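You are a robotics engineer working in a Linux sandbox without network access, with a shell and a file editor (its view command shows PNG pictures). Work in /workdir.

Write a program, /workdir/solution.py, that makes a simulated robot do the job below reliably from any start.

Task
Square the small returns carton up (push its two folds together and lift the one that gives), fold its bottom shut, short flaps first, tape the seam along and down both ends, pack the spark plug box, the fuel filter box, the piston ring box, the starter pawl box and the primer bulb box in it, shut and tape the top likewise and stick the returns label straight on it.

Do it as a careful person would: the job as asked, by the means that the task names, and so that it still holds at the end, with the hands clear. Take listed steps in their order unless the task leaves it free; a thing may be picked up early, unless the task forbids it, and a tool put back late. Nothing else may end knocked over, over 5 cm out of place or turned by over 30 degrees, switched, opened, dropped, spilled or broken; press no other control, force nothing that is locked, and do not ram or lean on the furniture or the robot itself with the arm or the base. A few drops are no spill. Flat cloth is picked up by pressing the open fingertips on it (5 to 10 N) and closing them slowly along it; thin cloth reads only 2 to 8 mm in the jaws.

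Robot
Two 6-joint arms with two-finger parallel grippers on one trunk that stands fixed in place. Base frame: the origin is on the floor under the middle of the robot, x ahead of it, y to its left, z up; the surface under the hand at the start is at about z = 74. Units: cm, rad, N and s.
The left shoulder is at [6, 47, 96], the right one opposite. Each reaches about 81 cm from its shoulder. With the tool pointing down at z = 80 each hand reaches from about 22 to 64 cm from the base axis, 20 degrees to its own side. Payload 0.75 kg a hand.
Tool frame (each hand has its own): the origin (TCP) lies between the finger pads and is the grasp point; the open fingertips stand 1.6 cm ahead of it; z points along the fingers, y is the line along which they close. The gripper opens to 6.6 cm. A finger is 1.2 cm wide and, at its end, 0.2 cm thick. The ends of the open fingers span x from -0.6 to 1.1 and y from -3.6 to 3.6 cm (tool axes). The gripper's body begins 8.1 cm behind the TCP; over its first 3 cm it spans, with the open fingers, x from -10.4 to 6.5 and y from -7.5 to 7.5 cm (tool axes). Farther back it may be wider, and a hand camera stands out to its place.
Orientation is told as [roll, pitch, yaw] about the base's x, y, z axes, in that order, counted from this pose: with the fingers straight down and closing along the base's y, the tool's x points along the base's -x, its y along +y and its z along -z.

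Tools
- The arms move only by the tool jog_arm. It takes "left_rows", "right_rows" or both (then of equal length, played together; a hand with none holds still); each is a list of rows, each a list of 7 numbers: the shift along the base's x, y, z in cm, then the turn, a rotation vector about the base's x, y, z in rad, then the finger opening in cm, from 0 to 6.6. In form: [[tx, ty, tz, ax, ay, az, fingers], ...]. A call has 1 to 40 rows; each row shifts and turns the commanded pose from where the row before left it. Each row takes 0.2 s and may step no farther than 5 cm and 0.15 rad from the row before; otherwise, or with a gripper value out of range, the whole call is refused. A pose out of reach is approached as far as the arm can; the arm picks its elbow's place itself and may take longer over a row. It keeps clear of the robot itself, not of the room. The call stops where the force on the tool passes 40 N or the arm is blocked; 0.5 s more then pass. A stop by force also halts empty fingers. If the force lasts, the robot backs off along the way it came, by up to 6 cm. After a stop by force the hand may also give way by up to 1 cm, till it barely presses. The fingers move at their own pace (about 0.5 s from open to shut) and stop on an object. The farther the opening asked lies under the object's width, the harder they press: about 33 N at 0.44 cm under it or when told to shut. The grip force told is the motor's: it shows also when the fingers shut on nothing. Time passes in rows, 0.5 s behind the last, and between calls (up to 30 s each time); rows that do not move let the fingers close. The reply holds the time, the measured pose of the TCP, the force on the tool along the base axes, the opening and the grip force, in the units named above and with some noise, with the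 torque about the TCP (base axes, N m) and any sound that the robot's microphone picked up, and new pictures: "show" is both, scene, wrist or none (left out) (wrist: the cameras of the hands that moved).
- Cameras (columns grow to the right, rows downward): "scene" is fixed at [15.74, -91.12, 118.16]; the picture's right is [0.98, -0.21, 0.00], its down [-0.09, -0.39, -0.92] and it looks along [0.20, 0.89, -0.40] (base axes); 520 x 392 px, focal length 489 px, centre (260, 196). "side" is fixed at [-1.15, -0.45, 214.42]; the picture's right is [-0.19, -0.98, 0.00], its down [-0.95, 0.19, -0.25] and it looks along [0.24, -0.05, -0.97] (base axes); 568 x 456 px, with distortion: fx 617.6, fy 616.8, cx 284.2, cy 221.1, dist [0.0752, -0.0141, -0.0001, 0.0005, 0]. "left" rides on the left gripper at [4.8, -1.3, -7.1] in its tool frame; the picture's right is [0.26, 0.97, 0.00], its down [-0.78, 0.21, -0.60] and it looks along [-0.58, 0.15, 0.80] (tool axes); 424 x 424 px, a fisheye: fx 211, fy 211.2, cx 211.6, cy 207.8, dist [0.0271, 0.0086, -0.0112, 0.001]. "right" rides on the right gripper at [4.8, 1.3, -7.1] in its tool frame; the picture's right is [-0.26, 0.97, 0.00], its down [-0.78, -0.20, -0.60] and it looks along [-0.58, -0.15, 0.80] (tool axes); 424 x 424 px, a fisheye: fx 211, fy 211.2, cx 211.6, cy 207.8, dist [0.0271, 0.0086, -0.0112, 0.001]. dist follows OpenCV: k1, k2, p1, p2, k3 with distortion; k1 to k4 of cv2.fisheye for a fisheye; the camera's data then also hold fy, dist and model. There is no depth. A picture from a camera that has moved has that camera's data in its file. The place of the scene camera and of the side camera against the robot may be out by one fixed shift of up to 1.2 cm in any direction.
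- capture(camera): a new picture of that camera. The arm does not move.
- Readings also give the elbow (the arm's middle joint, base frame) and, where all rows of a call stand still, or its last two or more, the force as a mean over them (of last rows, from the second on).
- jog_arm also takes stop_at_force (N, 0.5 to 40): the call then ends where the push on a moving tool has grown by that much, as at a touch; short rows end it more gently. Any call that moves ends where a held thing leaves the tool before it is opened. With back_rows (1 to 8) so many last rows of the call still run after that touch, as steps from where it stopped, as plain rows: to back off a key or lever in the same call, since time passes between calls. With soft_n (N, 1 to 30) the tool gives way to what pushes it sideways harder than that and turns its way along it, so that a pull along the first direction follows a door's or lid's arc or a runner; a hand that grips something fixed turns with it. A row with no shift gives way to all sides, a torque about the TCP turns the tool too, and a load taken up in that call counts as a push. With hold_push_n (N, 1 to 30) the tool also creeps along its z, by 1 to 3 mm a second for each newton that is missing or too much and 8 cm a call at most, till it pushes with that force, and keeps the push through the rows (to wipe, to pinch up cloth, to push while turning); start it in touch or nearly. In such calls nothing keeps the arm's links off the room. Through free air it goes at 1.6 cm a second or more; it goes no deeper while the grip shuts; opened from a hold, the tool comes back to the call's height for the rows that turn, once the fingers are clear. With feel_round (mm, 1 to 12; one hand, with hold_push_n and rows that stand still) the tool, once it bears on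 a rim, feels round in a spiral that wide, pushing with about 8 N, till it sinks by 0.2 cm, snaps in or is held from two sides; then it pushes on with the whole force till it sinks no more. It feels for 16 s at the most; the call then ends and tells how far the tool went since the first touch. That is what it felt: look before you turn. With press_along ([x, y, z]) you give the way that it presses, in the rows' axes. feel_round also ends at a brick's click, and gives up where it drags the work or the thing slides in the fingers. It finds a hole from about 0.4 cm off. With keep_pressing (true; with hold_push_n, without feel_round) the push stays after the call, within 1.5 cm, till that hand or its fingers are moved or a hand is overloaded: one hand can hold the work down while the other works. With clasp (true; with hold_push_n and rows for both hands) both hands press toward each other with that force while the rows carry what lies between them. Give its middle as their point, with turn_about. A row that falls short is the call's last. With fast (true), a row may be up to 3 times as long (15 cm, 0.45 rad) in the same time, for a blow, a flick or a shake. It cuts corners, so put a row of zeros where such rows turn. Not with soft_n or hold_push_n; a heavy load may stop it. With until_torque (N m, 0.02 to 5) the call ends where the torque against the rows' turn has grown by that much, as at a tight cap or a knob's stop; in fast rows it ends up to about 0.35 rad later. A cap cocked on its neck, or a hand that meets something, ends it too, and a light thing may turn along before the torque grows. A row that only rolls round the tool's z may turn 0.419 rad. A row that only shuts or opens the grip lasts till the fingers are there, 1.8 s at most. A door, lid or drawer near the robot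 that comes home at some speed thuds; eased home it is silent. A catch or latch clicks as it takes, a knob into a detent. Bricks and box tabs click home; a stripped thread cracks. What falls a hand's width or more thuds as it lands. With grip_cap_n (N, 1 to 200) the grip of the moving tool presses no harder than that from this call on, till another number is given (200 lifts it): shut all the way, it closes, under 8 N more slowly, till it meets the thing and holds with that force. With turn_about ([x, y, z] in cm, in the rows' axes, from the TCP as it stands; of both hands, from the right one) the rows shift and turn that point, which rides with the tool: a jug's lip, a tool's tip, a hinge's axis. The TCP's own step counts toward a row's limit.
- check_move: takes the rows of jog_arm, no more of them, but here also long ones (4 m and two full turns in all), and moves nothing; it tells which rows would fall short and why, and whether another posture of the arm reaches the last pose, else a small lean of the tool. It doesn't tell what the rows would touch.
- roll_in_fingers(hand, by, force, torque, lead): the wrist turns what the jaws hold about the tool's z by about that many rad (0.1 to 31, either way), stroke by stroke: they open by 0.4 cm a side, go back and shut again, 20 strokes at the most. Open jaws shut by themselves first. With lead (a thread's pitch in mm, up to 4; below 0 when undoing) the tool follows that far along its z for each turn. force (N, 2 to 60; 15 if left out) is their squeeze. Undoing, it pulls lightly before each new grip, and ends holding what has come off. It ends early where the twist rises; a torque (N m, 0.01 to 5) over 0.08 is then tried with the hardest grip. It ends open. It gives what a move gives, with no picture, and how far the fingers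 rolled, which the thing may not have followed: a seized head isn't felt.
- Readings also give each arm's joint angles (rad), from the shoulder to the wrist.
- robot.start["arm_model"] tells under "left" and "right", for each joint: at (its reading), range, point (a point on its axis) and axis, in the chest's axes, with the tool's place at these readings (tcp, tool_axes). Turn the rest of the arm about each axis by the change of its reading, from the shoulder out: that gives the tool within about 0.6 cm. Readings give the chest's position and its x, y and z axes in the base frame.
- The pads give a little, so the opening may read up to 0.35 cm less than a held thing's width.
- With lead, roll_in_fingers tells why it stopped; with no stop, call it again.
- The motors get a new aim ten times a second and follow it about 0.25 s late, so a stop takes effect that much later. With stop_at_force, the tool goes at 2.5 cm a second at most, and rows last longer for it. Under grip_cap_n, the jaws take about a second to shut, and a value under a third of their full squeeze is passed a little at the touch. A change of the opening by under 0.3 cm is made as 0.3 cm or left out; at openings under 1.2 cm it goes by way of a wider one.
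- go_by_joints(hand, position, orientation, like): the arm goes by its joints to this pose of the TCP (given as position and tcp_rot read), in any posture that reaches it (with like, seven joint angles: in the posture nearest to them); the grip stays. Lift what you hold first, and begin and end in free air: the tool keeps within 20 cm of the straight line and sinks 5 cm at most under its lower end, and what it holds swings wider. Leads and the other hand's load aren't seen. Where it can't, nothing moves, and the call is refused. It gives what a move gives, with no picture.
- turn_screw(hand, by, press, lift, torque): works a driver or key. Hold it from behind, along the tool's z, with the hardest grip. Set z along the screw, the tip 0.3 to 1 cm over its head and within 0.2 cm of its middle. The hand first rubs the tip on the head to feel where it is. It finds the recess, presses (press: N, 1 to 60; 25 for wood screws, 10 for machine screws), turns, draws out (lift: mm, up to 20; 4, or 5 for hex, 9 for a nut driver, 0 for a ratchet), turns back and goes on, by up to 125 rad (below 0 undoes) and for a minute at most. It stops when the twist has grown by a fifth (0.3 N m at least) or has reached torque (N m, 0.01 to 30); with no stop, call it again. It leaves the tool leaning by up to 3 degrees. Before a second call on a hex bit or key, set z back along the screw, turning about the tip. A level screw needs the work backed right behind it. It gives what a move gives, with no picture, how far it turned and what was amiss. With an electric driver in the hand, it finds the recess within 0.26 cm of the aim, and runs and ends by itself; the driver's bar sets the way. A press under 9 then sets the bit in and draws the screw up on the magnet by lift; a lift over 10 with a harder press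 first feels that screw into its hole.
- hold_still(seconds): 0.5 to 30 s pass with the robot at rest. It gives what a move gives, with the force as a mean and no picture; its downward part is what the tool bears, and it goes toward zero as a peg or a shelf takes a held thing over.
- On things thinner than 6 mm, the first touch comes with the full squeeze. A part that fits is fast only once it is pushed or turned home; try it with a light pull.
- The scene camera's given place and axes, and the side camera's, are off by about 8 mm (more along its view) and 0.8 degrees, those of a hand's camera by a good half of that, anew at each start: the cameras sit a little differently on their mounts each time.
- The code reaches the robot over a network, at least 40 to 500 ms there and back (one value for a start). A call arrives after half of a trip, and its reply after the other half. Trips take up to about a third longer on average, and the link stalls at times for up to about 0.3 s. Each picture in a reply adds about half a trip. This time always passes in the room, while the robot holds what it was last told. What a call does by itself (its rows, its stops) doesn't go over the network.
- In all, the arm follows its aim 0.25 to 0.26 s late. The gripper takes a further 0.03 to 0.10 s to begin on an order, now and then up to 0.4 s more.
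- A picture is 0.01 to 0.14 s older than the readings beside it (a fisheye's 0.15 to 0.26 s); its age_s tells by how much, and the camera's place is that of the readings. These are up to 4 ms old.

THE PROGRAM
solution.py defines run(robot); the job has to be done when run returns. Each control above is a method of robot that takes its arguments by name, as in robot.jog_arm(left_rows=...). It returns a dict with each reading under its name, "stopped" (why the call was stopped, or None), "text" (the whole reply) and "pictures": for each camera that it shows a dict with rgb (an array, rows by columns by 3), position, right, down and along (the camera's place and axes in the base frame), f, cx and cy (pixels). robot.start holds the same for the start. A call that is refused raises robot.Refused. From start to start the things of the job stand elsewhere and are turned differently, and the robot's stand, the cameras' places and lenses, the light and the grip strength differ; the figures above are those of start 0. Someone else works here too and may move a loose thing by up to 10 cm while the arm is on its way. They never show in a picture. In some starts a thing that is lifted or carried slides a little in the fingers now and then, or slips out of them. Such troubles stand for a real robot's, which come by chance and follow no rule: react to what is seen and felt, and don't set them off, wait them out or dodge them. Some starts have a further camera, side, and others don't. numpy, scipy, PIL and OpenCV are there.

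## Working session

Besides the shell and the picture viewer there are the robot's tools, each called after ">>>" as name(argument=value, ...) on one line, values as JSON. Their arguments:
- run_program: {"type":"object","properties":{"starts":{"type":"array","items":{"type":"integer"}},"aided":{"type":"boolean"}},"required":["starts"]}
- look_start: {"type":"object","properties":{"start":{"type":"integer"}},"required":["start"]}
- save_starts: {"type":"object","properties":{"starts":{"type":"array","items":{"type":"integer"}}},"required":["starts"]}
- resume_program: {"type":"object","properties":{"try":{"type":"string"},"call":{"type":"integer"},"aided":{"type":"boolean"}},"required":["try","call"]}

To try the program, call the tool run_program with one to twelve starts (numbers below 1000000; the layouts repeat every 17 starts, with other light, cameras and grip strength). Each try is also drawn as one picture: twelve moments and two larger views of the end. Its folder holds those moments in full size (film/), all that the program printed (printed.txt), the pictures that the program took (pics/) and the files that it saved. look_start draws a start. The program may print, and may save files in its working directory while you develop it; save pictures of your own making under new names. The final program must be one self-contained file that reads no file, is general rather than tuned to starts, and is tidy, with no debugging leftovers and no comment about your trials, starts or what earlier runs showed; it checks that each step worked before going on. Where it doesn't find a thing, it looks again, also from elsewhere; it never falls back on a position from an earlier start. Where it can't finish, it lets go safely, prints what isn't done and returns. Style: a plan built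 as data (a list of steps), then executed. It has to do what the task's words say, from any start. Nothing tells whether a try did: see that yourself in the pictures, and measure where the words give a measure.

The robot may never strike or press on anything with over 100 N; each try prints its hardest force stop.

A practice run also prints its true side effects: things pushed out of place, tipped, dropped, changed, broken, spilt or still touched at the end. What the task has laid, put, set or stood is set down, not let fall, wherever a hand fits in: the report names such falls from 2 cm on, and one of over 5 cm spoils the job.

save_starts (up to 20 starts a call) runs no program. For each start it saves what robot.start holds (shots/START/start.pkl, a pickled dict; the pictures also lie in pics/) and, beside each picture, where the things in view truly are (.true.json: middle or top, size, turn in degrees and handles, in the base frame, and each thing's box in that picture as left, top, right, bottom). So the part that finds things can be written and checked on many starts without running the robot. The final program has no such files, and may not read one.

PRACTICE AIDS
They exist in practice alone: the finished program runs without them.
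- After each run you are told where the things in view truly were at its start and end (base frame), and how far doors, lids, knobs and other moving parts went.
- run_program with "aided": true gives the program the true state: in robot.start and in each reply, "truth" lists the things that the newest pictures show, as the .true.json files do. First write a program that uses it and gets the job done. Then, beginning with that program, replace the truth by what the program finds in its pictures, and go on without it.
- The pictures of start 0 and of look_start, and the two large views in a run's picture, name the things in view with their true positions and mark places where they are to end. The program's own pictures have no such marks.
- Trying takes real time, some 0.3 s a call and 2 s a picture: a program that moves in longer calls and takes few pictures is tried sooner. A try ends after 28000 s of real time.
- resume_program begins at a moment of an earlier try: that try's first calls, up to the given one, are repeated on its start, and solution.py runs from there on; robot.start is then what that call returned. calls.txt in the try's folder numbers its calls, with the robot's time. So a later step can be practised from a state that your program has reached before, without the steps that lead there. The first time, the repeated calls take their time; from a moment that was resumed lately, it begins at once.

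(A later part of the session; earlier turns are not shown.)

```bash
cd /workdir && cat src/a_geometry.py src/b_arms.py src/c_carton.py
```

```text
import copy
import itertools
import math
import re

import cv2
import numpy as np
from scipy.optimize import least_squares, minimize
from scipy.spatial.transform import Rotation

# ---------------------------------------------------------------- geometry

EX, EY, EZ = np.eye(3)
TABLE, MAT = 74.0, 74.2


class Failed(Exception):
    """A step could not be done."""


class Stopped(Failed):
    """The robot broke a move off."""


def vec(*values):
    return np.array(values, float)


def norm(v):
    return float(np.linalg.norm(v))


def unit(v):
    return np.asarray(v, float) / norm(v)


def sind(deg):
    return math.sin(math.radians(deg))


def cosd(deg):
    return math.cos(math.radians(deg))


def wrap(deg, period=360):
    return (deg + period / 2) % period - period / 2


def heading(deg):
    return vec(cosd(deg), sind(deg), 0)


def azimuth(v):
    return math.degrees(math.atan2(v[1], v[0]))


def turned(rotvec):
    return Rotation.from_rotvec(rotvec).as_matrix()


def rot(axis, deg):
    return turned(unit(axis) * math.radians(deg))


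def rotvec(R):
    return Rotation.from_matrix(R).as_rotvec()


def tool(z, x=None, y=None):
    """Tool axes with the fingers along z and its x (camera side) or y (closing line) as near as can be to the one given."""
    z = unit(z)
    y = np.cross(z, x) if y is None else np.asarray(y, float)
    y = unit(y - z * (y @ z))
    return np.column_stack([np.cross(y, z), y, z])


def leaning(toward, deg):
    """The direction that points down and by so many degrees toward a level direction."""
    return -EZ * cosd(deg) + toward * sind(deg)


def between(a, b, t):
    return a[0] + (b[0] - a[0]) * t, turned(rotvec(b[1] @ a[1].T) * t) @ a[1]


class Solid:
    """A box with its middle, its axes (columns) and its size."""

    def __init__(self, middle, axes, size):
        self.p, self.R, self.half = np.asarray(middle, float), np.asarray(axes, float), np.asarray(size, float) / 2

    def distance(self, points):
        d = np.abs((points - self.p) @ self.R) - self.half
        return np.linalg.norm(np.maximum(d, 0), axis=-1) + np.minimum(d.max(-1), 0)

    def hides(self, eye, points, short=0.3):
        """Which of the points lie behind this box as seen from the eye."""
        o, d = (eye - self.p) @ self.R, (points - eye) @ self.R
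        d = np.where(np.abs(d) < 1e-9, 1e-9, d)
        a, b = (-self.half - o) / d, (self.half - o) / d
        enter, leave = np.minimum(a, b).max(-1), np.maximum(a, b).min(-1)
        return (enter < leave) & (leave > 0) & (enter < 1 - short / np.linalg.norm(d, axis=-1))

    def outline(self):
        return self.half[:2] * np.array([(1, 1), (-1, 1), (-1, -1), (1, -1)])

    def corners(self):
        return self.p + np.array([(*corner, z) for corner in self.outline() for z in (-self.half[2], self.half[2])]) @ self.R.T

    def marks(self, eye, spacing):
        """Points on the edges that face the eye (in halves of the size) and each one's direction, in the solid's own axes."""
        e, h, corners = (eye - self.p) @ self.R, self.half[2], self.outline()
        onward = np.roll(corners, -1, 0)
        facing = ((onward - corners)[:, ::-1] * vec(1, -1) * (e[:2] - corners)).sum(1) > 0
        thick, lines = self.half.min() > 0.3, []
        for a, b, side, before in zip(corners, onward, facing, np.roll(facing, 1)):
            lines += [((*a, s * h), (*b, s * h)) for s in (-1, 1) if side != (s * e[2] > h) or side and thick]
            lines += [((*a, -h), (*a, h))] * int(side != before or side and thick and len(corners) == 4)
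        a, b = np.array(lines).transpose(1, 0, 2)
        lengths = np.linalg.norm(b - a, axis=1)
        counts = np.ceil(lengths / spacing - 0.3).astype(int)
        shares = np.concatenate([(np.arange(n) + 0.5) / max(n, 1) for n in counts])
        a, b, lengths = (np.repeat(v, counts, axis=0) for v in (a, b, lengths))
        return (a + (b - a) * shares[:, None]) / self.half, (b - a) / lengths[:, None]


class Drum(Solid):
    """A cylinder along the z of its axes."""

    def outline(self):
        return self.half[0] * np.array([heading(a)[:2] for a in range(0, 360, 15)])

    def distance(self, points):
        q = (points - self.p) @ self.R
        return np.maximum(np.hypot(q[..., 0], q[..., 1]) - self.half[0], np.abs(q[..., 2]) - self.half[2])

    def hides(self, eye, points, short=0.3):
        return Solid(self.p, self.R, self.half * vec(1.6, 1.6, 2)).hides(eye, points, short)


# ---------------------------------------------------------------- arms

HANDS = ('left', 'right')
SIDE = {'left': -1, 'right': 1}
OPEN = 6.6
UPPER, BEND, FORE, WRIST = math.hypot(30, 6), math.atan2(6, 30), 30.0, 20.0
LOW = vec(-3.05, -1.80, 0.06, -3.05, -1.82, -3.05)
HIGH = vec(3.05, 1.21, 3.08, 3.05, 2.18, 3.05)
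FRICTION = np.radians([0.16, 0.48, 0.11, 0.17, 0.25, 0.14])  # how far each joint trails its aim
LOADED = np.radians([0, 0.082, 0.082, 0, 0, 0])  # and how much farther for each N m on it
SAG = np.radians([0, 0.188, 0.094, 0.5, 0.4, 0.9])  # how far each N m bends it
STRAIGHT = 0.13  # rad: a wrist bent by less counts as straight
TIP = vec(0.3, 0, 1.6)  # the point between the fingertips, from the TCP: every pose below is that of this point
DOWN = np.diag([-1.0, 1.0, -1.0])
EMPTY = 0.0, np.zeros(3)
# How far an arm's build is likely to be off: its joints' zeros, its camera's turn and place, its foot's tilt and place, its links' lengths.
FLAWS = np.r_[np.radians([1.2, 0.5, 0.5, 4, 4, 4]), np.radians([0.4] * 3), [0.5] * 3, np.radians([0.3] * 2), 0.5, 0.3, 0.3, 0.15, 0.15]


def about_z(a):
    c, s = math.cos(a), math.sin(a)
    return np.array([[c, -s, 0], [s, c, 0], [0, 0, 1.0]])


def about_y(a):
    c, s = math.cos(a), math.sin(a)
    return np.array([[c, 0, s], [0, 1.0, 0], [-s, 0, c]])


def shoulder(hand):
    return vec(6, -47 * SIDE[hand], 96)


def hand_for(place):
    return 'left' if place[1] > 0 else 'right'


def links(hand, q):
    """Elbow, wrist and tool axes at these joint angles."""
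    s = SIDE[hand]
    waist = about_z(s * q[0])
    elbow = shoulder(hand) + UPPER * (waist @ about_y(q[1] + BEND))[:, 2]
    fore = waist @ about_y(q[1] + q[2])
    return elbow, elbow + FORE * fore[:, 2], fore @ about_z(s * q[3]) @ about_y(q[4]) @ about_z(s * q[5])


def forward(hand, q):
    _, wrist, R = links(hand, q)
    return wrist + R @ (TIP + WRIST * EZ), R


def inverse(hand, p, R, near=None, bent=False):
    """Joint angles for a pose, and the margin to the nearest limit (below zero: out of reach).
    The wrist is bent forward, or back if so asked, or whichever is nearer to the angles given."""
    s = SIDE[hand]
    w = p - R @ (TIP + WRIST * EZ) - shoulder(hand)
    spare = (UPPER + FORE - 0.6 - norm(w)) / 10
    d = min(max(norm(w), 5), UPPER + FORE - 0.3)
    waist = math.atan2(w[1], w[0])
    lean = math.atan2(math.hypot(w[0], w[1]), w[2])
    upper = lean - math.acos((UPPER ** 2 + d * d - FORE ** 2) / (2 * UPPER * d)) - BEND
    fore = lean + math.acos((FORE ** 2 + d * d - UPPER ** 2) / (2 * FORE * d))
    M = (about_z(waist) @ about_y(fore)).T @ R
    pitch = math.acos(np.clip(M[2, 2], -1, 1))
    roll, spin = s * math.atan2(M[1, 2], M[0, 2]), s * math.atan2(M[2, 1], -M[2, 0])
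    q = vec(s * waist, upper, fore - upper, roll, pitch, spin)
    flipped = vec(*q[:3], wrap(roll + math.pi, math.tau), -pitch, wrap(spin + math.pi, math.tau))
    if bent or near is not None and np.abs(flipped - near).sum() < np.abs(q - near).sum():
        q = flipped
    return q, min(spare, (q - LOW).min(), (HIGH - q).min())


def within_reach(hand, p, R):
    """The pose, with the tool leaned away from its shoulder as far as the arm's length asks."""
    for _ in range(20):
        w = p - R @ (TIP + WRIST * EZ) - shoulder(hand)
        if norm(w) < 58.5:
            break
        R = turned(unit(np.cross(R[:, 2], w)) * (norm(w) - 58.45) / 22) @ R
    return p, R


def weight_moments(hand, q, load):
    """What the arm's own weight and its load (kg, and where in the hand) do to each joint, in N m."""
    s, top = SIDE[hand], shoulder(hand)
    elbow, wrist, R = links(hand, q)
    level = about_z(s * q[0])[:, 1]
    fore = (wrist - elbow) / FORE
    axes = (s * EZ, level, level, s * fore, rot(fore, s * math.degrees(q[3])) @ level, s * R[:, 2])
    masses = ((0.8, (top + elbow) / 2, 2), (0.85, (elbow + wrist) / 2, 3), (0.9, wrist + R @ vec(-1.5, 0, 9), 6),
              (load[0], wrist + R @ (TIP + WRIST * EZ + load[1]), 6))
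    return vec(*(sum(np.cross(at - pivot, -0.098 * mass * EZ) @ axis for mass, at, last in masses if j < last)
                 for j, (pivot, axis) in enumerate(zip((top, top, elbow, elbow, wrist, wrist), axes))))


def hand_points(opening):
    """Points on the outside of a hand, in tool axes from the point between its fingertips."""
    points = []
    for back in (0, 0.7, 1.5, 2.5, 3.5, 4.5, 5.5, 7.3, 9.2):
        half, thick = min(0.6 + 0.37 * back, 3.2), min(0.2 + 0.39 * back, 2.3)
        points += [(x * half, s * (opening / 2 + y * thick), -back) for x in (-1, 0, 1) for y in (0, 1) for s in (-1, 1)]
    points += [(x * (3.0 - 0.12 * abs(y)) - 0.3, y, z) for x in (-1, 0, 1) for y in np.linspace(-7.7, 7.7, 9) for z in (-9.4, -12.5)]
    points += [(x, y, z) for x, z in ((4, -8.6), (5.4, -8.1), (6.3, -9.3), (5.2, -10.6)) for y in (-2.2, 0, 2.2)]
    points += [(x, y, z) for x, z in ((-5.5, -13), (-7, -12), (-8.6, -11.2), (-10.2, -11.6), (-11.2, -13.8), (-7.5, -16)) for y in (-2.3, 0, 2.3)]
    points += [(x, y, z) for x in (-3, 2.6) for y in (-2.8, 2.8) for z in (-15, -18, -21.6, -24)]
    return np.array(points, float)


def arm_solids(hand, q, opening):
    elbow, wrist, R = links(hand, q)
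    parts = (((0, 0, -1.5), (3, opening + 2, 3)), ((0, 0, -6), (6, opening + 4.6, 6.4)), ((-0.3, 0, -10.9), (6, 15.4, 3.3)),
             ((4.6, 0, -9.4), (3.6, 4.6, 2.8)), ((-8, 0, -13.6), (6.4, 4.6, 4.8)), ((-0.3, 0, -18.5), (6, 6, 12)))
    solids = [Solid(wrist + R @ (TIP + WRIST * EZ + middle), R, size) for middle, size in parts]
    level = about_z(SIDE[hand] * q[0])[:, 1]
    return solids + [Solid((a + b) / 2, tool(b - a, y=level), (7, 7, norm(b - a) + 4)) for a, b in ((shoulder(hand), elbow), (elbow, wrist))]


def clearance(hand, qs, outline, solids):
    """For each set of joint angles, the least distance from the hand's outline and the forearm to the solids."""
    points = []
    for q in qs:
        elbow, wrist, R = links(hand, q)
        points.append(np.vstack([wrist + (outline + TIP + WRIST * EZ) @ R.T, np.linspace(elbow, wrist, 6)]))
    radius = np.r_[np.zeros(len(outline)), np.full(6, 3.5)]
    return np.min([(solid.distance(np.array(points)) - radius).min(1) for solid in solids], axis=0)


class Arm:
    """One arm: its flaws, what it was last told, and where it truly is."""

    def __init__(self, hand, reply):
        self.hand = hand
        self.calibrate(np.zeros(len(FLAWS)))
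        self.bias = np.zeros(6)
        self.lead = np.zeros(6)
        self.load = EMPTY
        self.cargo = np.zeros((0, 3))
        self.adrift = False
        self.grip = OPEN
        self.read(reply)
        self.rest()
        self.sent = forward(hand, self.joints - SAG * weight_moments(hand, self.joints, EMPTY))

    def read(self, reply):
        hand = self.hand
        R = Rotation.from_euler('xyz', reply[hand + '_tcp_rot']).as_matrix() @ DOWN
        self.told = np.array(reply[hand + '_position'], float) + R @ TIP, R
        self.joints = np.delete(np.array(reply[hand + '_joint angles'], float), 2)
        self.force = np.array(reply[hand + '_contact_force'], float)
        self.opening = reply[hand + '_opening']

    def calibrate(self, flaws):
        self.offset, self.mount, tilt, self.foot, self.longer = np.split(flaws, (6, 12, 14, 17))
        self.tilt = turned((*tilt, 0))

    def adopt(self, flaws):
        """Goes on from where it is with newly learnt flaws."""
        sent = self.sent
        self.calibrate(flaws)
        self.rest()
        self.sent = sent

    def pose_at(self, q):
        """The hand's true pose at these true joint angles."""
        top, (elbow, wrist, R) = shoulder(self.hand), links(self.hand, q)
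        reach = (elbow - top) * (1 + self.longer[0] / UPPER) + (wrist - elbow) * (1 + self.longer[1] / FORE) + R @ (TIP + WRIST * EZ)
        return top + self.foot + self.tilt @ reach, self.tilt @ R

    def joints_for(self, p, R, near=None, bent=False):
        q = inverse(self.hand, p, R, near, bent)[0]
        return inverse(self.hand, p + forward(self.hand, q)[0] - self.pose_at(q)[0], self.tilt.T @ R, near, bent)

    @property
    def pose(self):
        (p, R), (a, A), (b, B) = self.told, forward(self.hand, self.joints), self.pose_at(self.joints + self.offset)
        return p + b - a, B @ A.T @ R

    @property
    def error(self):
        return self.pose[0] - self.aim[0]

    def rest(self):
        """Take the arm's aim to be where it is, as the robot does after a stop."""
        self.sent, self.aim, self.q = self.told, self.pose, self.joints + self.offset
        self.driven = self.q - self.bias

    def learn(self):
        """In free air, what is left between the aim and the hand is allowed for from now on."""
        self.bias = self.bias + np.clip(self.joints + self.offset - self.q, -0.03, 0.03)

    def command(self, q):
        """The joint angles to ask for in order to get these true ones, with friction and sag allowed for."""
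        self.aim, self.q = self.pose_at(q), q
        driven, moments = q - self.bias, weight_moments(self.hand, q, self.load)
        band = 0.92 * (FRICTION + LOADED * np.abs(moments))
        self.lead, self.driven = np.clip(self.lead + 12 * (driven - self.driven), -band, band), driven
        return np.clip(driven - self.offset + self.lead - SAG * moments, LOW, HIGH)

    def row_to(self, q, grip):
        """The row that takes the hand to these true joint angles, and whether it gets there."""
        self.grip = grip
        p, R = forward(self.hand, self.command(q))
        tcp = self.sent[0] - self.sent[1] @ TIP
        shift, turn = p - R @ TIP - tcp, rotvec(R @ self.sent[1].T)
        share = min(1, 4.9 / (norm(shift) + 1e-9), 0.148 / (norm(turn) + 1e-9))
        R = turned(turn * share) @ self.sent[1]
        self.sent = tcp + shift * share + R @ TIP, R
        return [round(float(v), 5) for v in (*shift * share, *turn * share, grip)], share == 1


class Hands:
    """Moves both arms along true poses."""

    def __init__(self, robot, obstacles):
        self.robot, self.obstacles = robot, obstacles
        self.arms = {hand: Arm(hand, robot.start) for hand in HANDS}
        self.sounds = []

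    def __getitem__(self, hand):
        return self.arms[hand]

    def call(self, name, **arguments):
        try:
            reply = getattr(self.robot, name)(**arguments)
        except self.robot.Refused as refusal:
            raise Failed(str(refusal))
        if 'left_tcp_rot' in reply:
            for arm in self.arms.values():
                arm.read(reply)
        self.sounds += [word for line in re.findall('heard: (.*)', reply['text']) for word in re.findall('[a-z]+', line)]
        return reply

    def heard(self, sound):
        """How often this sound has been heard since it was last asked for."""
        heard, self.sounds = self.sounds.count(sound), [other for other in self.sounds if other != sound]
        return heard

    def play(self, tracks, wait=0):
        """Runs tracks: for each hand a list of joint angles, each with an opening."""
        rows, before = [], {hand: self[hand].q for hand in tracks}
        for k in range(max(map(len, tracks.values()))):
            goal = {hand: track[min(k, len(track) - 1)] for hand, track in tracks.items()}
            n = max(self.rows_between(hand, before[hand], q, 4.4, 0.13) for hand, (q, _) in goal.items())
            rows += [{hand: (before[hand] + (q - before[hand]) * (i + 1) / n, grip) for hand, (q, grip) in goal.items()} for i in range(n)]
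            before = {hand: q for hand, (q, _) in goal.items()}
        rows += rows[-1:] * wait
        while rows:
            straight = lambda row: [hand for hand, (q, _) in row.items() if abs(q[4] - self[hand].offset[4]) < STRAIGHT]
            # With a straight wrist a pose does not tell its joints apart, so that stretch is done by the joints.
            beyond = next((k for k, row in enumerate(rows) if not straight(row)), len(rows) - 1)
            if straight(rows[0]) and all([self.by_joints(hand, q) for hand, (q, _) in rows[beyond].items()]):
                rows = rows[beyond:]
            part = {hand + '_rows': [] for hand in tracks}
            for _ in range(40):
                steps = {hand: self[hand].row_to(*rows[0][hand]) for hand in tracks}
                for hand, (row, _) in steps.items():
                    part[hand + '_rows'].append(row)
                if all(there for _, there in steps.values()):
                    rows.pop(0)
                if not rows or straight(rows[0]):
                    break
            reply = self.call('jog_arm', show='none', **part)
            astray = [hand for hand in tracks if np.abs(self[hand].joints + self[hand].offset - self[hand].q).max() > 0.5]
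            if reply['stopped'] or astray or 'out of reach' in reply['text']:
                for hand, arm in self.arms.items():
                    if not self.by_joints(hand, arm.joints + arm.offset if hand in tracks else arm.q):
                        arm.rest()
                        arm.adrift = True
                raise Stopped(reply['stopped'] or 'the arm fell short')

    def by_joints(self, hand, q):
        """The robot's own move by its joints, which also settles what the arm was last told. Tells whether the robot took it."""
        arm = copy.copy(self[hand])
        joints = arm.command(q)
        p, R = forward(hand, joints)
        try:
            self.call('go_by_joints', hand=hand, position=(p - R @ TIP).tolist(), like=np.insert(joints, 2, 0).tolist(),
                      orientation=Rotation.from_matrix(R @ DOWN).as_euler('xyz').tolist())
        except Failed:
            return False
        self[hand].command(q)
        self[hand].sent, self[hand].adrift = (p, R), False
        return True

    @staticmethod
    def rows_between(hand, a, b, step, turn):
        poses = [forward(hand, a + (b - a) * t) for t in np.linspace(0, 1, 5)]
        longest = max(max(norm(u[0] - v[0]) / step, norm(rotvec(u[1] @ v[1].T)) / turn) for u, v in zip(poses, poses[1:]))
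        return max(1, math.ceil(max(4 * longest, np.abs(b - a).max() / 0.25) - 1e-6))

    def move(self, step=3.0, turn=0.11, wait=0, **paths):
        """Straight lines through the waypoints (position, axes, opening) of each hand; what is left out stays."""
        paths = {hand: path if isinstance(path, list) else [path] for hand, path in paths.items()}
        at = {hand: (*self[hand].aim, self[hand].grip) for hand in paths}
        q = {hand: self[hand].q for hand in paths}
        tracks = {hand: [] for hand in paths}
        for k in range(max(map(len, paths.values()))):
            to = {}
            for hand, path in paths.items():
                point = (*path[min(k, len(path) - 1)], None, None, None)
                to[hand] = tuple(old if new is None else new for old, new in zip(at[hand], point))
            n = max(1, *(math.ceil(max(norm(to[h][0] - at[h][0]) / step, norm(rotvec(to[h][1] @ at[h][1].T)) / turn) - 1e-6) for h in paths))
            for hand in paths:
                for i in range(n):
                    q[hand] = self.solve(hand, between(at[hand], to[hand], (i + 1) / n), q[hand])
                    tracks[hand].append((q[hand], to[hand][2]))
            at = to
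        self.play(tracks, wait)

    def follow(self, poses, **options):
        """Both hands through a list of waypoints, each of which names the hands."""
        self.move(**{hand: [pose[hand] for pose in poses] for hand in poses[0]}, **options)

    def shift(self, step=3.0, **shifts):
        self.move(step=step, **{hand: (self[hand].aim[0] + shift,) for hand, shift in shifts.items()})

    def solve(self, hand, pose, near):
        q, margin = self[hand].joints_for(*pose, near)
        if margin < -0.15 or np.abs(q - near).max() > 2.0:
            raise Failed('the %s hand cannot get there' % hand)
        return q

    def room(self, route, grips, solids):
        """By how much a route of joint angles keeps more than its due distance from the solids and from the other arm."""
        samples = {hand: [self[hand].q] for hand in HANDS}
        for a, b in zip(route, route[1:]):
            n = max(self.rows_between(hand, a[hand], b[hand], 3, 0.2) for hand in a)
            for hand in HANDS:
                samples[hand] += list(np.linspace(a[hand], b[hand], n + 1)[1:]) if hand in a else [self[hand].q] * n
        spare = 9
        for hand, other in (HANDS, HANDS[::-1]):
            if hand in grips:
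                qs, outline = samples[hand], np.vstack([hand_points(grips[hand])[::2], self[hand].cargo])
                gaps = np.minimum(clearance(hand, qs, outline, solids), [
                    clearance(hand, [q], outline, arm_solids(other, o, grips.get(other, self[other].grip)))[0] for q, o in zip(qs, samples[other])])
                steps = np.arange(len(qs))
                due = np.minimum(3, np.minimum(gaps[0] + 0.3 * steps, gaps[-1] + 0.3 * steps[::-1]))
                strain = max(weight_moments(hand, q, self[hand].load)[1] for q in qs[1:-1] or qs)
                spare = min(spare, (gaps - due).min(), 12.5 - strain)
        return spare

    def swing(self, bent=False, **goals):
        """A move through free air, evenly in all joints, by a detour where something is in the way."""
        grips = {hand: goal[2] if len(goal) > 2 else self[hand].grip for hand, goal in goals.items()}
        start, end = {hand: self[hand].q for hand in goals}, {hand: self[hand].joints_for(*goal[:2], bent=bent)[0] for hand, goal in goals.items()}
        solids, rng = self.obstacles(), np.random.default_rng(0)

        def raised(qs, up):
            poses = {hand: forward(hand, q) for hand, q in qs.items()}
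            return {hand: np.clip(inverse(hand, *within_reach(hand, p + up * EZ, R), qs[hand])[0], LOW + 0.1, HIGH - 0.1) for hand, (p, R) in poses.items()}

        def routes():
            yield start, end
            for up in (5, 10, 16):
                yield start, raised(start, up), raised(end, up), end
            for k in range(60):
                a, b = raised(start, rng.uniform(0, 12)), raised(end, rng.uniform(0, 12))
                via = {hand: (a[hand] + b[hand]) / 2 + rng.normal(vec(-0.5, -0.5, -0.3, 0, 0, 0)) * (0.15 + k / 150) for hand in goals}
                yield start, a, {hand: np.clip(q, LOW + 0.1, HIGH - 0.1) for hand, q in via.items()}, b, end

        best = -99, None
        for route in routes():
            best = max(best, (self.room(route, grips, solids), route), key=lambda pair: pair[0])
            if best[0] > -0.5:
                break
        if best[0] < -2.5:
            raise Failed('there is no way for the %s hand' % ' and '.join(goals))
        self.play({hand: [(qs[hand], grips[hand]) for qs in best[1][1:]] for hand in goals}, 1)
        for hand in goals:
            if self[hand].adrift:
                self.by_joints(hand, self[hand].q)
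            self[hand].learn()

    def settle(self, tolerance=0.15, **goals):
        """A move that ends in free air, with what the soft joints leave over taken out."""
        hands = [hand for hand in HANDS if hand in goals]
        self.move(wait=1, **goals)
        for _ in range(3):
            hands = [hand for hand in hands if norm(self[hand].error) > tolerance]
            if not hands:
                break
            for hand in hands:
                self[hand].learn()
            self.move(wait=1, **{hand: () for hand in hands})


# ---------------------------------------------------------------- the carton

LONG, SHORT, BOARD = 22.0, 15.0, 0.35  # inside measures and the board's thickness
HINGE = {'long': 5.03, 'short': 4.68}  # from the middle to the flaps' hinges
FLAP = 7.55
RIM = HINGE['long'] + BOARD / 2
WALLS = ('front', 'right', 'back', 'left')


class Carton:
    """The carton's middle, its axes (x along the front wall to its left, y from the front wall inward, z from bottom to top),
    the angle between the front and right walls (0 flat, 90 square) and each flap's angle (0 in line with its wall, 90 shut)."""

    def __init__(self, p, R, angle=90.0):
        self.p, self.R, self.angle = p, R, angle
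        self.flaps = {(wall, end): 0.0 for wall in WALLS for end in (-1, 1)}

    def wall(self, name):
        """The middle of a wall's inner face, its outward normal, its level direction and its width."""
        long, short = self.R[:, 0], self.R @ vec(-cosd(self.angle), sind(self.angle), 0)
        along, across, width, depth = (long, short, LONG, SHORT) if name in ('front', 'back') else (short, long, SHORT, LONG)
        across = across * (1 if name in ('back', 'left') else -1)
        out = np.cross(self.R[:, 2], along)
        return self.p + across * depth / 2, out * np.sign(out @ across), along, width

    def flap(self, name, end, angle=None):
        """The middle of a flap's hinge, the way from it to the free edge, and the flap's outward normal."""
        middle, out, _, width = self.wall(name)
        angle = self.flaps[name, end] if angle is None else angle
        up = end * self.R[:, 2]
        hinge = middle + out * BOARD / 2 + up * HINGE['long' if width == LONG else 'short']
        return hinge, up * cosd(angle) - out * sind(angle), out * cosd(angle) + up * sind(angle)

    @property
    def seam(self):
        return unit(self.R[:, 0] * vec(1, 1, 0))

    @property
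    def across(self):
        """The level direction square to the seam, away from the robot."""
        return np.cross(self.seam, EZ)

    @property
    def up(self):
        """The end that is uppermost: -1 for the bottom, 1 for the top."""
        return 1 if self.R[2, 2] > 0 else -1

    @property
    def top(self):
        return self.p + RIM * EZ

    def facing(self, seam):
        """The same carton, which looks alike from both sides, with its walls named so that its seam runs about this way."""
        if self.seam @ heading(seam) > 0:
            return self
        other = Carton(self.p, self.R * vec(-1, -1, 1), self.angle)
        other.flaps = {(WALLS[WALLS.index(wall) - 2], end): angle for (wall, end), angle in self.flaps.items()}
        return other

    def long_wall(self, hand):
        """The long wall on this hand's side."""
        return 'front' if (hand == 'left') == (self.up > 0) else 'back'

    def panels(self):
        solids = {}
        for name in WALLS:
            middle, out, along, width = self.wall(name)
            height = 2 * HINGE['long' if width == LONG else 'short']
            solids[name] = Solid(middle + out * BOARD / 2, np.column_stack([along, self.R[:, 2], out]), (width, height, BOARD))
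            for end in (-1, 1):
                hinge, way, normal = self.flap(name, end)
                solids[name, end] = Solid(hinge + way * FLAP / 2, np.column_stack([along, way, normal]), (width - 0.5, FLAP, BOARD))
        return solids



# ---------------------------------------------------------------- the other things

# The tape gun's axes: toward its nose, toward the side where the tape runs, and up as it lies on the table.
ROLLER, ROLLER_RADIUS, GUN_HALF = vec(14.2, -5.1, 0), 1.15, 2.9
GUN_GRASP, GUN_MASS = vec(-6.0, -1.7, -1.9), 0.45
BOXES = {'spark plug box': (8.8, 2.6, 2.6), 'fuel filter box': (7.5, 3.8, 3.4), 'piston ring box': (5.2, 5.2, 2.0),
         'starter pawl box': (6.4, 4.2, 2.4), 'primer bulb box': (4.2, 4.0, 3.2)}
LABEL, FEEDER_TOP, PINCH = (11.4, 7.6), 81.5, 1.5
```

```bash
cd /workdir && cat src/d1_camera.py src/d2_fit.py src/d3_eyes.py
```

```text
# ---------------------------------------------------------------- the hands' cameras

MAT_HALF, MAT_GRID = vec(16, 21), 2.0


def sample(image, pixels):
    """The image's values at these pixels (column, row); zero outside it."""
    flat = np.clip(pixels.reshape(-1, 2), -9, 999).astype(np.float32)
    rows = np.vstack([flat, np.zeros((1024 - len(flat) % 1024, 2), np.float32)]).reshape(-1, 1024, 2)
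    values = cv2.remap(image, rows, None, cv2.INTER_LINEAR).reshape(-1, *image.shape[2:])
    return values[:len(flat)].reshape(pixels.shape[:-1] + image.shape[2:])


def ramp(value, zero, one):
    return np.clip((value - zero) / (one - zero), 0, 1)


def shades(tone):
    """From the logarithms of red, green and blue: how light a colour is, how red against green, and how yellow against blue."""
    r, g, b = np.moveaxis(tone, -1, 0)
    return (r + g + b) / 3, r - g, g - b


class View:
    """A picture of a hand's fisheye camera, and where that camera truly was."""

    def __init__(self, arm, other, picture):
        self.arm, self.other = copy.copy(arm), copy.copy(other)
        rgb = cv2.GaussianBlur(picture['rgb'].astype(np.float32), (0, 0), 0.6) + 10
        self.tone = np.log(rgb)
        self.slopes = [cv2.Sobel(rgb, -1, *order, scale=1 / 8) for order in ((1, 0), (0, 1))]
        self.focal, self.centre, self.dist = vec(picture['f'], picture['fy']), vec(picture['cx'], picture['cy']), np.array(picture['dist'])
        p, R = arm.told
        axes = Rotation.from_matrix(np.column_stack([picture['right'], picture['down'], picture['along']])).as_matrix()
        self.seat = R.T @ (picture['position'] - p), R.T @ axes
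        self.place()
        self.mask()

    def place(self):
        (p, R), mount = self.arm.pose, self.arm.mount
        self.p, self.R = p + R @ (self.seat[0] + mount[3:]), R @ turned(mount[:3]) @ self.seat[1]

    def stretch(self, angle):
        k, square = self.dist, angle * angle
        return 1 + square * (k[0] + square * (k[1] + square * (k[2] + square * k[3])))

    def project(self, points):
        q = (points - self.p) @ self.R
        aside = np.hypot(q[..., 0], q[..., 1]) + 1e-9
        angle = np.minimum(np.arctan2(aside, q[..., 2]), 1.5)
        return q[..., :2] * (angle * self.stretch(angle) / aside)[..., None] * self.focal + self.centre

    def rays(self, pixels):
        m = (pixels - self.centre) / self.focal
        radius = angle = np.linalg.norm(m, axis=-1, keepdims=True) + 1e-9
        for _ in range(4):
            angle = radius / self.stretch(angle)
        return np.concatenate([m / radius * np.sin(angle), np.cos(angle)], -1) @ self.R.T

    def on_level(self, pixels, z):
        """Where these pixels' rays come down to a height."""
        rays = self.rays(pixels)
        return self.p + rays * ((z - self.p[2]) / np.minimum(rays[..., 2:], -0.02))

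    def normals(self, points, along):
        """For points on lines: their pixels, and the picture's direction square to each line."""
        pixels = self.project(points)
        t = self.project(points + 0.05 * along) - pixels
        return pixels, t[..., ::-1] * vec(-1, 1) / (np.linalg.norm(t, axis=-1, keepdims=True) + 1e-9)

    def blank(self, points):
        """Leaves out of the picture what a convex thing with these points covers."""
        points = points[(points - self.p) @ self.R[:, 2] > 0]
        if len(points):
            hull = cv2.convexHull(self.project(points).astype(np.int32))
            cv2.fillConvexPoly(self.clear, hull, 0)
            cv2.polylines(self.clear, [hull], True, 0, 11)

    def mask(self):
        """Marks what is clear to see: all but the picture's rim, the hand's own fingers and the other arm."""
        self.clear = np.zeros(self.tone.shape[:2], np.float32)
        cv2.circle(self.clear, self.centre.astype(int), int(1.08 * self.focal[0]), 1, -1)
        self.clear[[0, -1]] = self.clear[:, [0, -1]] = 0
        (p, R), other, fingers = self.arm.pose, self.other, hand_points(self.arm.opening + 0.01)[:108]
        for side in (-1, 1):
            self.blank(p + fingers[fingers[:, 1] * side > 0] @ R.T)
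        for solid in arm_solids(other.hand, other.joints + other.offset, other.opening):
            self.blank(solid.corners())


def is_mat(tone):
    light, red, yellow = shades(tone)
    return ramp(red, -0.1, -0.25) * ramp(yellow, -0.1, 0) * ramp(light, 3.2, 3.6)


def is_warm(tone):
    light, red, _ = shades(tone)
    return ramp(red, 0, 0.06) * ramp(light, 3.9, 4.2)


def mat_outline(view):
    """Pixels on the edge of the green in a picture, and a step outward from each."""
    green = cv2.GaussianBlur(cv2.morphologyEx(is_mat(view.tone), cv2.MORPH_CLOSE, np.ones((5, 5))), (0, 0), 2)
    pixels = np.vstack([np.zeros((0, 1, 2))] + [c for c in cv2.findContours(np.uint8(green > 0.5), cv2.RETR_LIST, cv2.CHAIN_APPROX_NONE)[0] if len(c) > 60])[::4, 0]
    out = np.column_stack([sample(green, pixels - d) - sample(green, pixels + d) for d in np.eye(2)])
    out /= np.linalg.norm(out, axis=1, keepdims=True) + 1e-9
    keep = (is_warm(sample(view.tone, pixels + 4 * out)) > 0.5) & (sample(view.clear, pixels + 4 * out) > 0.9)
    return pixels[keep], out[keep]


def mat_edges(view, outline, middle):
    """Pairs the outline's pixels with the mat's four edges: points from the mat's middle, their pixels and the picture's normals there."""
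    pixels, out = outline
    at = view.on_level(pixels, MAT) - middle
    along = view.on_level(pixels + out[:, ::-1] * vec(-1, 1), MAT) - middle - at
    across = np.abs(along[:, 1::-1]) > 0.95 * np.linalg.norm(along, axis=1, keepdims=True)
    outward = (view.on_level(pixels + out, MAT) - middle - at)[:, :2] * at[:, :2] > 0
    keep = (across & outward & (np.abs(np.abs(at[:, :2]) - MAT_HALF) < 12) & (np.abs(at[:, 1::-1]) < MAT_HALF[::-1] + 8)).any(1)
    at[:, :2] = np.where(across, np.sign(at[:, :2]) * MAT_HALF, at[:, :2])
    return at[keep], pixels[keep], view.normals(at[keep] + middle, along[keep])[1]


def mat_lines(view, middle, reach):
    """Finds the mat's printed lines and its edges near where they should be, and tells them like mat_edges."""
    points, ways = [], []
    for k, way in enumerate((EX, EY)):
        for a in np.arange(-MAT_HALF[k], MAT_HALF[k] + 0.1, MAT_GRID):
            row = [a * way + b * (EX + EY - way) for b in np.arange(1 - MAT_HALF[1 - k], MAT_HALF[1 - k], MAT_GRID)]
            points, ways = points + row, ways + [way * (1 if a > 0 else -1)] * len(row)
    points, ways, steps = np.array(points), np.array(ways), np.linspace(-reach - 0.3, reach + 0.3, 21)
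    along, rim = np.cross(EZ, ways), (np.abs(points[:, :2]) == MAT_HALF).any(1)
    pixels = view.project(middle + points[:, None, None] + steps[:, None, None] * ways[:, None, None] + vec(-0.45, -0.15, 0.15, 0.45)[:, None] * along[:, None, None])
    tone = sample(view.tone, pixels).mean(2)
    light, green = np.exp(tone[..., :2]).mean(2), is_mat(tone)
    response = np.where(rim[:, None], np.gradient(light, axis=1), light - (light[:, :1] + light[:, -1:]) / 2)
    best = response[:, 1:-1].argmax(1) + 1
    a, b, c = np.take_along_axis(response, best[:, None] + (-1, 0, 1), 1).T
    shift = steps[best] + (steps[1] - steps[0]) * np.clip((a - c) / (2 * (a - 2 * b + c) - 1e-9), -1, 1)
    keep = (b > 4) & (green[:, 0] > 0.8) & np.where(rim, is_warm(tone[:, -1]) > 0.8, (green[:, -1] > 0.8) & (green.min(1) > 0.1))
    keep &= (sample(view.clear, pixels).min((1, 2)) > 0.9) & (np.linalg.norm(pixels[:, 0, 0] - pixels[:, -1, 0], axis=1) > 7 * (reach + 0.3))
    return points[keep], *view.normals(middle + points[keep] + shift[keep, None] * ways[keep], along[keep])


def calibrate(views):
    """From pictures of the mat: each arm's flaws, the mat's middle, and how well they fit in pixels."""
    spread = np.r_[FLAWS, FLAWS, 8, 8]
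    outlines = [mat_outline(view) for view in views]
    guess = np.median(np.vstack([view.on_level(pixels, MAT) for view, (pixels, _) in zip(views, outlines)]), axis=0)

    def apply(x):
        flaws = dict(zip(HANDS, (x * spread)[:-2].reshape(2, -1)))
        for view in views:
            view.arm.calibrate(flaws[view.arm.hand])
            view.place()
        return flaws, guess + vec(*(x * spread)[-2:], 0)

    def misfits(x):
        middle = apply(x)[1]
        return np.concatenate([((view.project(at + middle) - pixels) * normals).sum(1) for view, (at, pixels, normals) in zip(views, pairs)])

    x = np.zeros(len(spread))
    for scale, reach in ((30, 0), (15, 0), (8, 0), (4, 0), (2, 0), (1.5, 0), (1.5, 0.6), (1, 0.5), (0.6, 0.4), (0.6, 0.4)):
        middle = apply(x)[1]
        pairs = [mat_lines(view, middle, reach) if reach else mat_edges(view, outline, middle) for view, outline in zip(views, outlines)]
        J = np.column_stack([misfits(x + 1e-3 * d) for d in np.eye(len(x))])
        r, step = misfits(x), np.zeros(len(x))
        J = (J - r[:, None]) / 1e-3
        for _ in range(8):
            weights = 0.2 / (scale ** 2 + (r + J @ step) ** 2)
            step = -np.linalg.solve(J.T @ (J * weights[:, None]) + np.eye(len(x)), J.T @ (r * weights) + x)
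        x = x + step
    r = misfits(x)
    return *apply(x), np.median(np.abs(r)) if len(r) > 500 else 9.0


# ---------------------------------------------------------------- fitting shapes to pictures

def seen_marks(view, parts, watched):
    """The marks on the watched parts' edges that this picture shows: a function from the parts to their points, and their directions."""
    marks = {k: parts[k].marks(view.p, 5 * norm(parts[k].p - view.p) / view.focal[0]) for k in watched}
    points = lambda parts: np.vstack([parts[k].p + local * parts[k].half @ parts[k].R.T for k, (local, _) in marks.items()])
    owner = np.repeat(np.arange(len(marks)), [len(local) for local, _ in marks.values()])
    at = points(parts)
    seen = sample(view.clear, view.project(at)) > 0.9
    for k, part in parts.items():
        seen &= ~part.hides(view.p, at) | np.array([other == k for other in marks])[owner]
    along = np.vstack([way @ parts[k].R.T for k, (_, way) in marks.items()])
    return lambda parts: points(parts)[seen], along[seen], np.array([parts[k].p for k in marks])[owner[seen]]


def edges_across(view, pixels, normals, reach, colour):
    """For lines across the marks, from outside to inside in half pixels: how clearly an edge of a thing of this colour lies at each place."""
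    at = pixels[:, None] + np.arange(-reach, reach + 0.1, 0.5)[:, None] * normals[:, None]
    along = normals[:, None, ::-1] * vec(-1, 1)
    sx, sy = (sum(sample(slope, at + t * along) for t in (-1.5, 0, 1.5)) / 3 for slope in view.slopes)
    nx, ny = normals.T[..., None, None].astype(np.float32)
    across, aside, tone = sx * nx + sy * ny, sy * nx - sx * ny, sample(view.tone, at)
    steep = np.linalg.norm(across, axis=-1)
    peak = (steep >= np.roll(steep, 1, 1)) & (steep > np.roll(steep, -1, 1))
    contrast = np.maximum(0, steep - 2 * np.linalg.norm(aside, axis=-1)) / np.exp(tone).mean(-1)
    found = peak * contrast / (contrast + 0.04) * (0.3 + 0.7 * np.roll(colour(tone), -5, 1)) * sample(view.clear, at)
    found[:, :2] = found[:, -5:] = 0
    return found


def fit(views, model, x, spread, colour, watched=None, rounds=(1, 0.35, 0.12)):
    """The values near x at which the edges of model(x), a dict of solids, lie best on edges in the pictures.
    Tells them, the share of the marks that find an edge, and how many marks there are."""
    rng, x, spread = np.random.default_rng(0), np.array(x, float), np.array(spread, float)
    for share in rounds:
        parts, nudged = model(x), [model(x + 0.01 * share * spread * d) for d in np.eye(len(x))]
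        lines = []
        for view in views:
            points, along, middles = seen_marks(view, parts, watched or list(parts))
            pixels, normals = view.normals(points(parts), along)
            normals *= np.where(((view.project(middles) - pixels) * normals).sum(1) < 0, -1, 1)[:, None]
            lines.append((view, pixels, normals, np.column_stack([((view.project(points(other)) - pixels) * normals).sum(1) * 100 for other in nudged])))
        J = np.vstack([line[3] for line in lines])
        if len(J) < 8:
            return x, 0.0, len(J)
        travel = np.percentile(np.linalg.norm(J, axis=1), 85)
        reach, width = int(min(2.2 * travel, 34)) + 6, np.clip(travel / 6, 0.9, 2.5)
        found = np.vstack([edges_across(*line[:3], reach, colour) for line in lines if len(line[1])])
        table = np.max([np.roll(found, k, 1) * math.exp(-0.5 * (k / 2 / width) ** 2) for k in range(-int(5 * width), int(5 * width) + 1)], axis=0)
        table[:, [0, -1]] = 0
        support = lambda tries: table[np.arange(len(J)), np.clip(np.rint(2 * (tries @ J.T + reach)).astype(int), 0, 4 * reach)].mean(1)
        tries = rng.normal(size=(12 * 4 ** min(len(x), 4), len(x)))
        for blur in (0.3, 0.2, 0.12, 0.07, 0.04, 0.02):
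            best = tries[np.argsort(0.004 * (tries ** 2).sum(1) - support(tries))[:10]]
            tries = np.vstack([best, np.repeat(best, 5 * len(x), axis=0) + blur * rng.normal(size=(50 * len(x), len(x)))])
        x = x + best[0] * share * spread
    return x, float(support(best[:1])[0]), len(J)


def search(views, colour, shape, height, low, high, turns, count=3, skip=()):
    """The likeliest places and turns, between two corners of the table, of a patch of this colour whose shape is that of these solids."""
    cell = 0.4
    grid = np.stack(np.meshgrid(np.arange(low[0], high[0], cell), np.arange(low[1], high[1], cell), [height], indexing='ij'), -1)[:, :, 0]
    weights = [sample(view.clear, view.project(grid)) / ((grid - view.p) ** 2).sum(-1) ** 2 for view in views]
    plan = sum(w * colour(sample(view.tone, view.project(grid))) for view, w in zip(views, weights)) / (sum(weights) + 1e-12)
    for solid in skip:
        plan *= solid.distance(grid * vec(1, 1, 0) + solid.p[2] * EZ) > 1
    steps = cell * np.arange(-1, 1.001, 1 / int((max(np.abs(solid.corners()).max() for solid in shape) + 4) / cell))
    steps = steps / (steps[1] - steps[0]) * cell
    stencil = np.stack(np.meshgrid(steps, steps, [0], indexing='ij'), -1)[:, :, 0]
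    scores = []
    for turn in turns:
        away = np.min([solid.distance(stencil @ rot(EZ, turn) + solid.p[2] * EZ) for solid in shape], axis=0)
        inside, round_it = away < 0, (away > 0.6) & (away < 2.5)
        scores.append(cv2.filter2D(plan, -1, inside / inside.sum() - 1.3 * round_it / round_it.sum(), borderType=cv2.BORDER_CONSTANT))
    scores, places = np.array(scores), []
    for _ in range(count):
        k, i, j = np.unravel_index(scores.argmax(), scores.shape)
        places.append((vec(*grid[i, j, :2], turns[k]), scores[k, i, j]))
        scores[:, np.linalg.norm(grid - grid[i, j], axis=-1) < 4] = -1
    return places


def best_fit(views, model, starts, spread, colour, enough, watched=None):
    """Fits from one start after the other, till enough of the marks find an edge."""
    best = None, -1, 0
    for x in starts:
        best = max(best, fit(views, model, x, spread, colour, watched), key=lambda result: result[1])
        if best[1] > enough:
            break
    return best


# ---------------------------------------------------------------- what the things look like

def is_white(tone):
    light, red, yellow = shades(tone)
    return ramp(red + yellow, 0.24, 0.14) * ramp(red + yellow, -0.2, -0.1) * ramp(light, 4.6, 5.0)


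def is_card(tone):
    _, red, yellow = shades(tone)
    return ramp(yellow, 0.2, 0.28) * ramp(red, 0.05, 0.13)


def is_red(tone):
    _, red, yellow = shades(tone)
    return ramp(red - yellow, 0.15, 0.4)


def is_green(tone):
    _, red, yellow = shades(tone)
    return ramp(yellow - red, 0.15, 0.35) * ramp(red, 0.05, -0.05)


def is_blue(tone):
    return ramp(shades(tone)[2], -0.03, -0.15)


def is_yellow(tone):
    _, red, yellow = shades(tone)
    return ramp(yellow - red, 0.2, 0.4) * ramp(red, 0, 0.08)


def is_gun(tone):
    return np.maximum(is_red(tone), is_card(tone))


def flat_carton(x):
    n = heading(x[2] + 90)
    return Carton(vec(x[0], x[1], MAT + 0.61), np.column_stack([n, EZ, np.cross(n, EZ)]), 2)


def placed(c, x):
    """The carton moved on the table to x: its middle, its turn and, where given, the angle between its walls."""
    moved = copy.copy(c)
    moved.p, moved.R, moved.angle = vec(x[0], x[1], c.p[2]), rot(EZ, x[2]) @ c.R, x[3] if len(x) > 3 else c.angle
    return moved


def folded(c, flap, angle):
    moved = copy.copy(c)
    moved.flaps = {**c.flaps, flap: angle}
    return moved


def gun_parts(p, G):
    return {'handle': Solid(p + G @ vec(-8.74, -1.77, 0.05), G, (12.75, 2.0, 3.1)), 'roll': Drum(p + G @ vec(3.65, 0.95, 0.15), G, (10.85, 10.85, 4.77)),
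            'hub': Drum(p + G @ vec(3.65, 0.95, 2.56), G, (7.58, 7.58, 0.2)), 'roller': Drum(p + G @ ROLLER, G, (2.34, 2.34, 5.0))}


def lying(x, height):
    return vec(x[0], x[1], height), rot(EZ, x[2])


class Kind:
    """How a thing looks as it lies at x (its place and turn): its solids, its colour, its top's height and the turns that it may have."""

    def __init__(self, shape, colour, height, turns, printed=False):
        self.shape, self.colour, self.height, self.turns = shape, colour, height, turns
        self.rim = (lambda tone: np.maximum(colour(tone), 0.7 * is_white(tone))) if printed else colour

    def refit(self, views, x, doubt=1.0):
        spread = vec(0.6, 0.6, min(9, 40 / max(solid.half.max() for solid in self.shape(x).values())))
        return fit(views, self.shape, x, spread * doubt, self.rim)[:2]

    def find(self, views, low, high, skip):
        """Searches the table between two corners: the thing's place and turn, and the share of its edges that are seen."""
        solids = list(self.shape(np.zeros(3)).values())
        others = (-30, 30, 90) if len(solids) == 1 and solids[0].half[0] < 1.3 * solids[0].half[1] else ()
        fits = [(*self.refit(views, x + turn * EZ), score) for x, score in search(views, self.colour, solids, self.height, low, high, self.turns, skip=skip)
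                for turn in (0, *others) if score > 0.1]
        return max(fits, key=lambda result: result[1] + result[2] / 2, default=(None, 0))[:2]


def box_kind(size, colour):
    return Kind(lambda x: {'box': Solid(*lying(x, TABLE + size[2] / 2), size)}, colour, TABLE + size[2] - 0.3, range(0, 180, 15), True)


KINDS = {'flat carton': Kind(lambda x: {key: solid for key, solid in flat_carton(x).panels().items() if {key, key[0]} & {'back', 'left'}},
                             is_card, MAT + 1, range(-50, 51, 5)),
         'tape gun': Kind(lambda x: gun_parts(*lying(x, TABLE + GUN_HALF)), is_gun, TABLE + 4.5, range(-60, 81, 10)),
         'label': Kind(lambda x: {'label': Solid(*lying(x, FEEDER_TOP), (*LABEL, 0.02))}, is_white, FEEDER_TOP, range(-70, 71, 10)),
         **{name: box_kind(size, colour) for (name, size), colour in zip(BOXES.items(), (is_yellow, is_green, is_red, is_blue, is_white))}}


def find_carton(views, c, flaps):
    """The standing carton near where it is thought to be, with the angles of these flaps, and the share of its edges that are seen."""
    loose = 8 if max(c.flaps.values()) < 45 else 2
    steady = [key for key in c.panels() if key not in flaps]
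    starts = [vec(*c.p[:2], 0, c.angle) + d for d in [0] + [s * d for d in np.diag([0, 0, 16, 2 * loose])[2:] for s in (-1, 1)]]
    x = best_fit(views, lambda x: placed(c, x).panels(), starts, (1.2, 1.2, 7, loose), is_card, 0.38, steady)[0]
    c = placed(c, x)
    for flap in flaps:
        tries = [fit(views, lambda x: folded(c, flap, x[0]).panels(), [c.flaps[flap] + d], [5], is_card, [flap], (1, 0.3)) for d in (0, -12, 12, -24)]
        angle = max(tries, key=lambda result: (result[1] - 0.15) * result[2] - 0.1 * abs(result[0][0] - c.flaps[flap]))[0][0]
        c = folded(c, flap, angle)
    x, support, _ = fit(views, lambda x: placed(c, x).panels(), vec(*c.p[:2], 0, c.angle), (1.2, 1.2, 7, loose), is_card, rounds=(0.15,))
    return placed(c, x), support


def find_held_gun(views, pose, held, around):
    """How the gun lies in the hand at this pose, near how it is thought to, and the share of its edges that are seen."""
    def in_hand(x):
        turn = turned(np.radians(x[3:]))
        return x[:3] + turn @ held[0], turn @ held[1]

    def model(x):
        roller, G = in_hand(x)
        G = pose[1] @ G
        return {**gun_parts(pose[0] + pose[1] @ roller - G @ ROLLER, G), **around}

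    x, support, _ = fit(views, model, np.zeros(6), (0.4, 0.12, 0.35, 1.5, 3, 1.2), is_gun, ['handle', 'roll', 'hub', 'roller'], (1, 0.5, 0.25, 0.1))
    return in_hand(x), support


# ---------------------------------------------------------------- looking

# Poses from which both hands look at the mat: the way and lean of the fingers, their spin, their distance, and whether the wrist is bent back.
TOUR = ((35, 40, 0, 26, False), (110, 25, -60, 26, False), (95, 55, 30, 34, False),
        (95, 55, -150, 34, True), (35, 40, -120, 26, True), (35, 40, 90, 26, True))
# Poses from which the right hand looks over its side of the table: the place, and the way that the fingers lean. The left hand mirrors them.
SURVEY = (((36, -35, 100), EY), ((50, -33, 97), EX))
WIDER_SURVEY = (((42, -18, 104), EX), ((30, -42, 95), EX), ((48, -44, 95), EY))
WORKSPACE = vec(14, -64), vec(78, 64)


class Eyes:
    """Finds the things in the pictures of the hands' cameras, and keeps where they were last seen."""

    def __init__(self, hands):
        self.hands = hands
        self.mat = None
        self.places = {}

    def views(self, *hands):
        H = self.hands
        return [View(H[hand], H[HANDS[hand == 'left']], H.call('capture', camera=hand)['pictures'][hand]) for hand in hands or HANDS]

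    def survey(self, poses, hands=HANDS):
        views = []
        for place, way in poses:
            mirrors = {hand: vec(1, SIDE[hand], 1) for hand in hands}
            self.hands.swing(**{hand: (place * mirror, tool(leaning(way * mirror, 8), x=-EX), OPEN) for hand, mirror in mirrors.items()})
            views += self.views(*hands)
        return views

    def calibrate(self):
        """Looks at the mat from many poses to learn how the arms and cameras are off, and tells all that was seen."""
        views = []
        for middle in (vec(42, 0, MAT), vec(39, 3, MAT)):
            for way, lean, spin, distance, bent in TOUR:
                fingers = {hand: leaning(heading(SIDE[hand] * way), lean) for hand in HANDS}
                self.hands.swing(bent=bent, **{hand: (middle - distance * z, rot(z, SIDE[hand] * spin) @ tool(z, x=-EZ), OPEN) for hand, z in fingers.items()})
                views += self.views()
            views += self.survey(SURVEY)
            flaws, mat, misfit = calibrate(views)
            if misfit < 0.3:
                break
        else:
            raise Failed('the mat is not seen well enough')
        self.mat = mat
        for hand in HANDS:
            self.hands[hand].adopt(flaws[hand])
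        for view in views:
            view.other.calibrate(flaws[view.other.hand])
            view.mask()
        return views

    def solids(self, but=()):
        """The things on the table, as they were last seen."""
        solids = [solid for name, x in self.places.items() if name not in but for solid in KINDS[name].shape(x).values()]
        if 'label' in self.places and 'label' not in but:
            p, R = lying(self.places['label'], (TABLE + FEEDER_TOP) / 2)
            solids.append(Solid(p + 2.6 * R[:, 0], R, (12, 12, FEEDER_TOP - TABLE)))
        return solids

    def obstacles(self):
        """The robot's own deck, the table with its things, and the leaning board behind the mat."""
        mat, lean = vec(38, 2, MAT) if self.mat is None else self.mat, rot(EY, 30)
        return [Solid(vec(-13, 0, 63.3), np.eye(3), (60, 160, 40)), Solid(mat + vec(21, 0, -10.2 + 8 * (not self.places)), np.eye(3), (80, 200, 20)),
                Solid(mat + vec(18, 2, 0) + 15 * lean[:, 2], lean, (0.5, 46, 30))] + self.solids()

    def spot(self, name, views, near=None):
        """Looks for a thing in these pictures, near a place or all over the table, and notes where it lies. Tells whether it is there."""
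        low, high = WORKSPACE if near is None else (near[:2] - 16, near[:2] + 16)
        skip = self.solids(but=[name]) + [Solid(self.mat, np.eye(3), (31, 41, 1))] * (KINDS[name].colour is is_green)
        x, support = KINDS[name].find(views, low, high, skip)
        if support > 0.3:
            self.places[name] = x
        return support > 0.3

    def find(self, name, views=()):
        """Finds a thing in the pictures given, or else looks round for it."""
        if views and self.spot(name, views):
            return
        views = self.survey(SURVEY)
        if not self.spot(name, views) and not self.spot(name, views + self.survey(WIDER_SURVEY)):
            raise Failed('the %s is not to be seen' % name)

    def still_there(self, name, *hands):
        """Looks at a thing again and notes where it is now. Tells whether it lay about where it was thought to."""
        views, old = self.views(*hands), self.places[name]
        x, support = KINDS[name].refit(views, old, 0.6)
        if support > 0.35:
            self.places[name] = x
        elif not self.spot(name, views, old):
            self.find(name)
            return False
        new = self.places[name]
        return norm((new - old)[:2]) < 1.5 and abs(wrap(new[2] - old[2])) < 12

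    def redness(self, hand, *patches):
        """How red, against green, each of these patches of points is in a hand's picture."""
        view, = self.views(hand)
        return [np.median(shades(sample(view.tone, view.project(points)))[1]) for points in patches]

    def carton(self, c, flaps):
        views = self.views()
        found, support = find_carton(views, c, flaps)
        return found

    def held_gun(self, held, around):
        found, support = find_held_gun(self.views(), self.hands['right'].pose, held, around)
        return found
```

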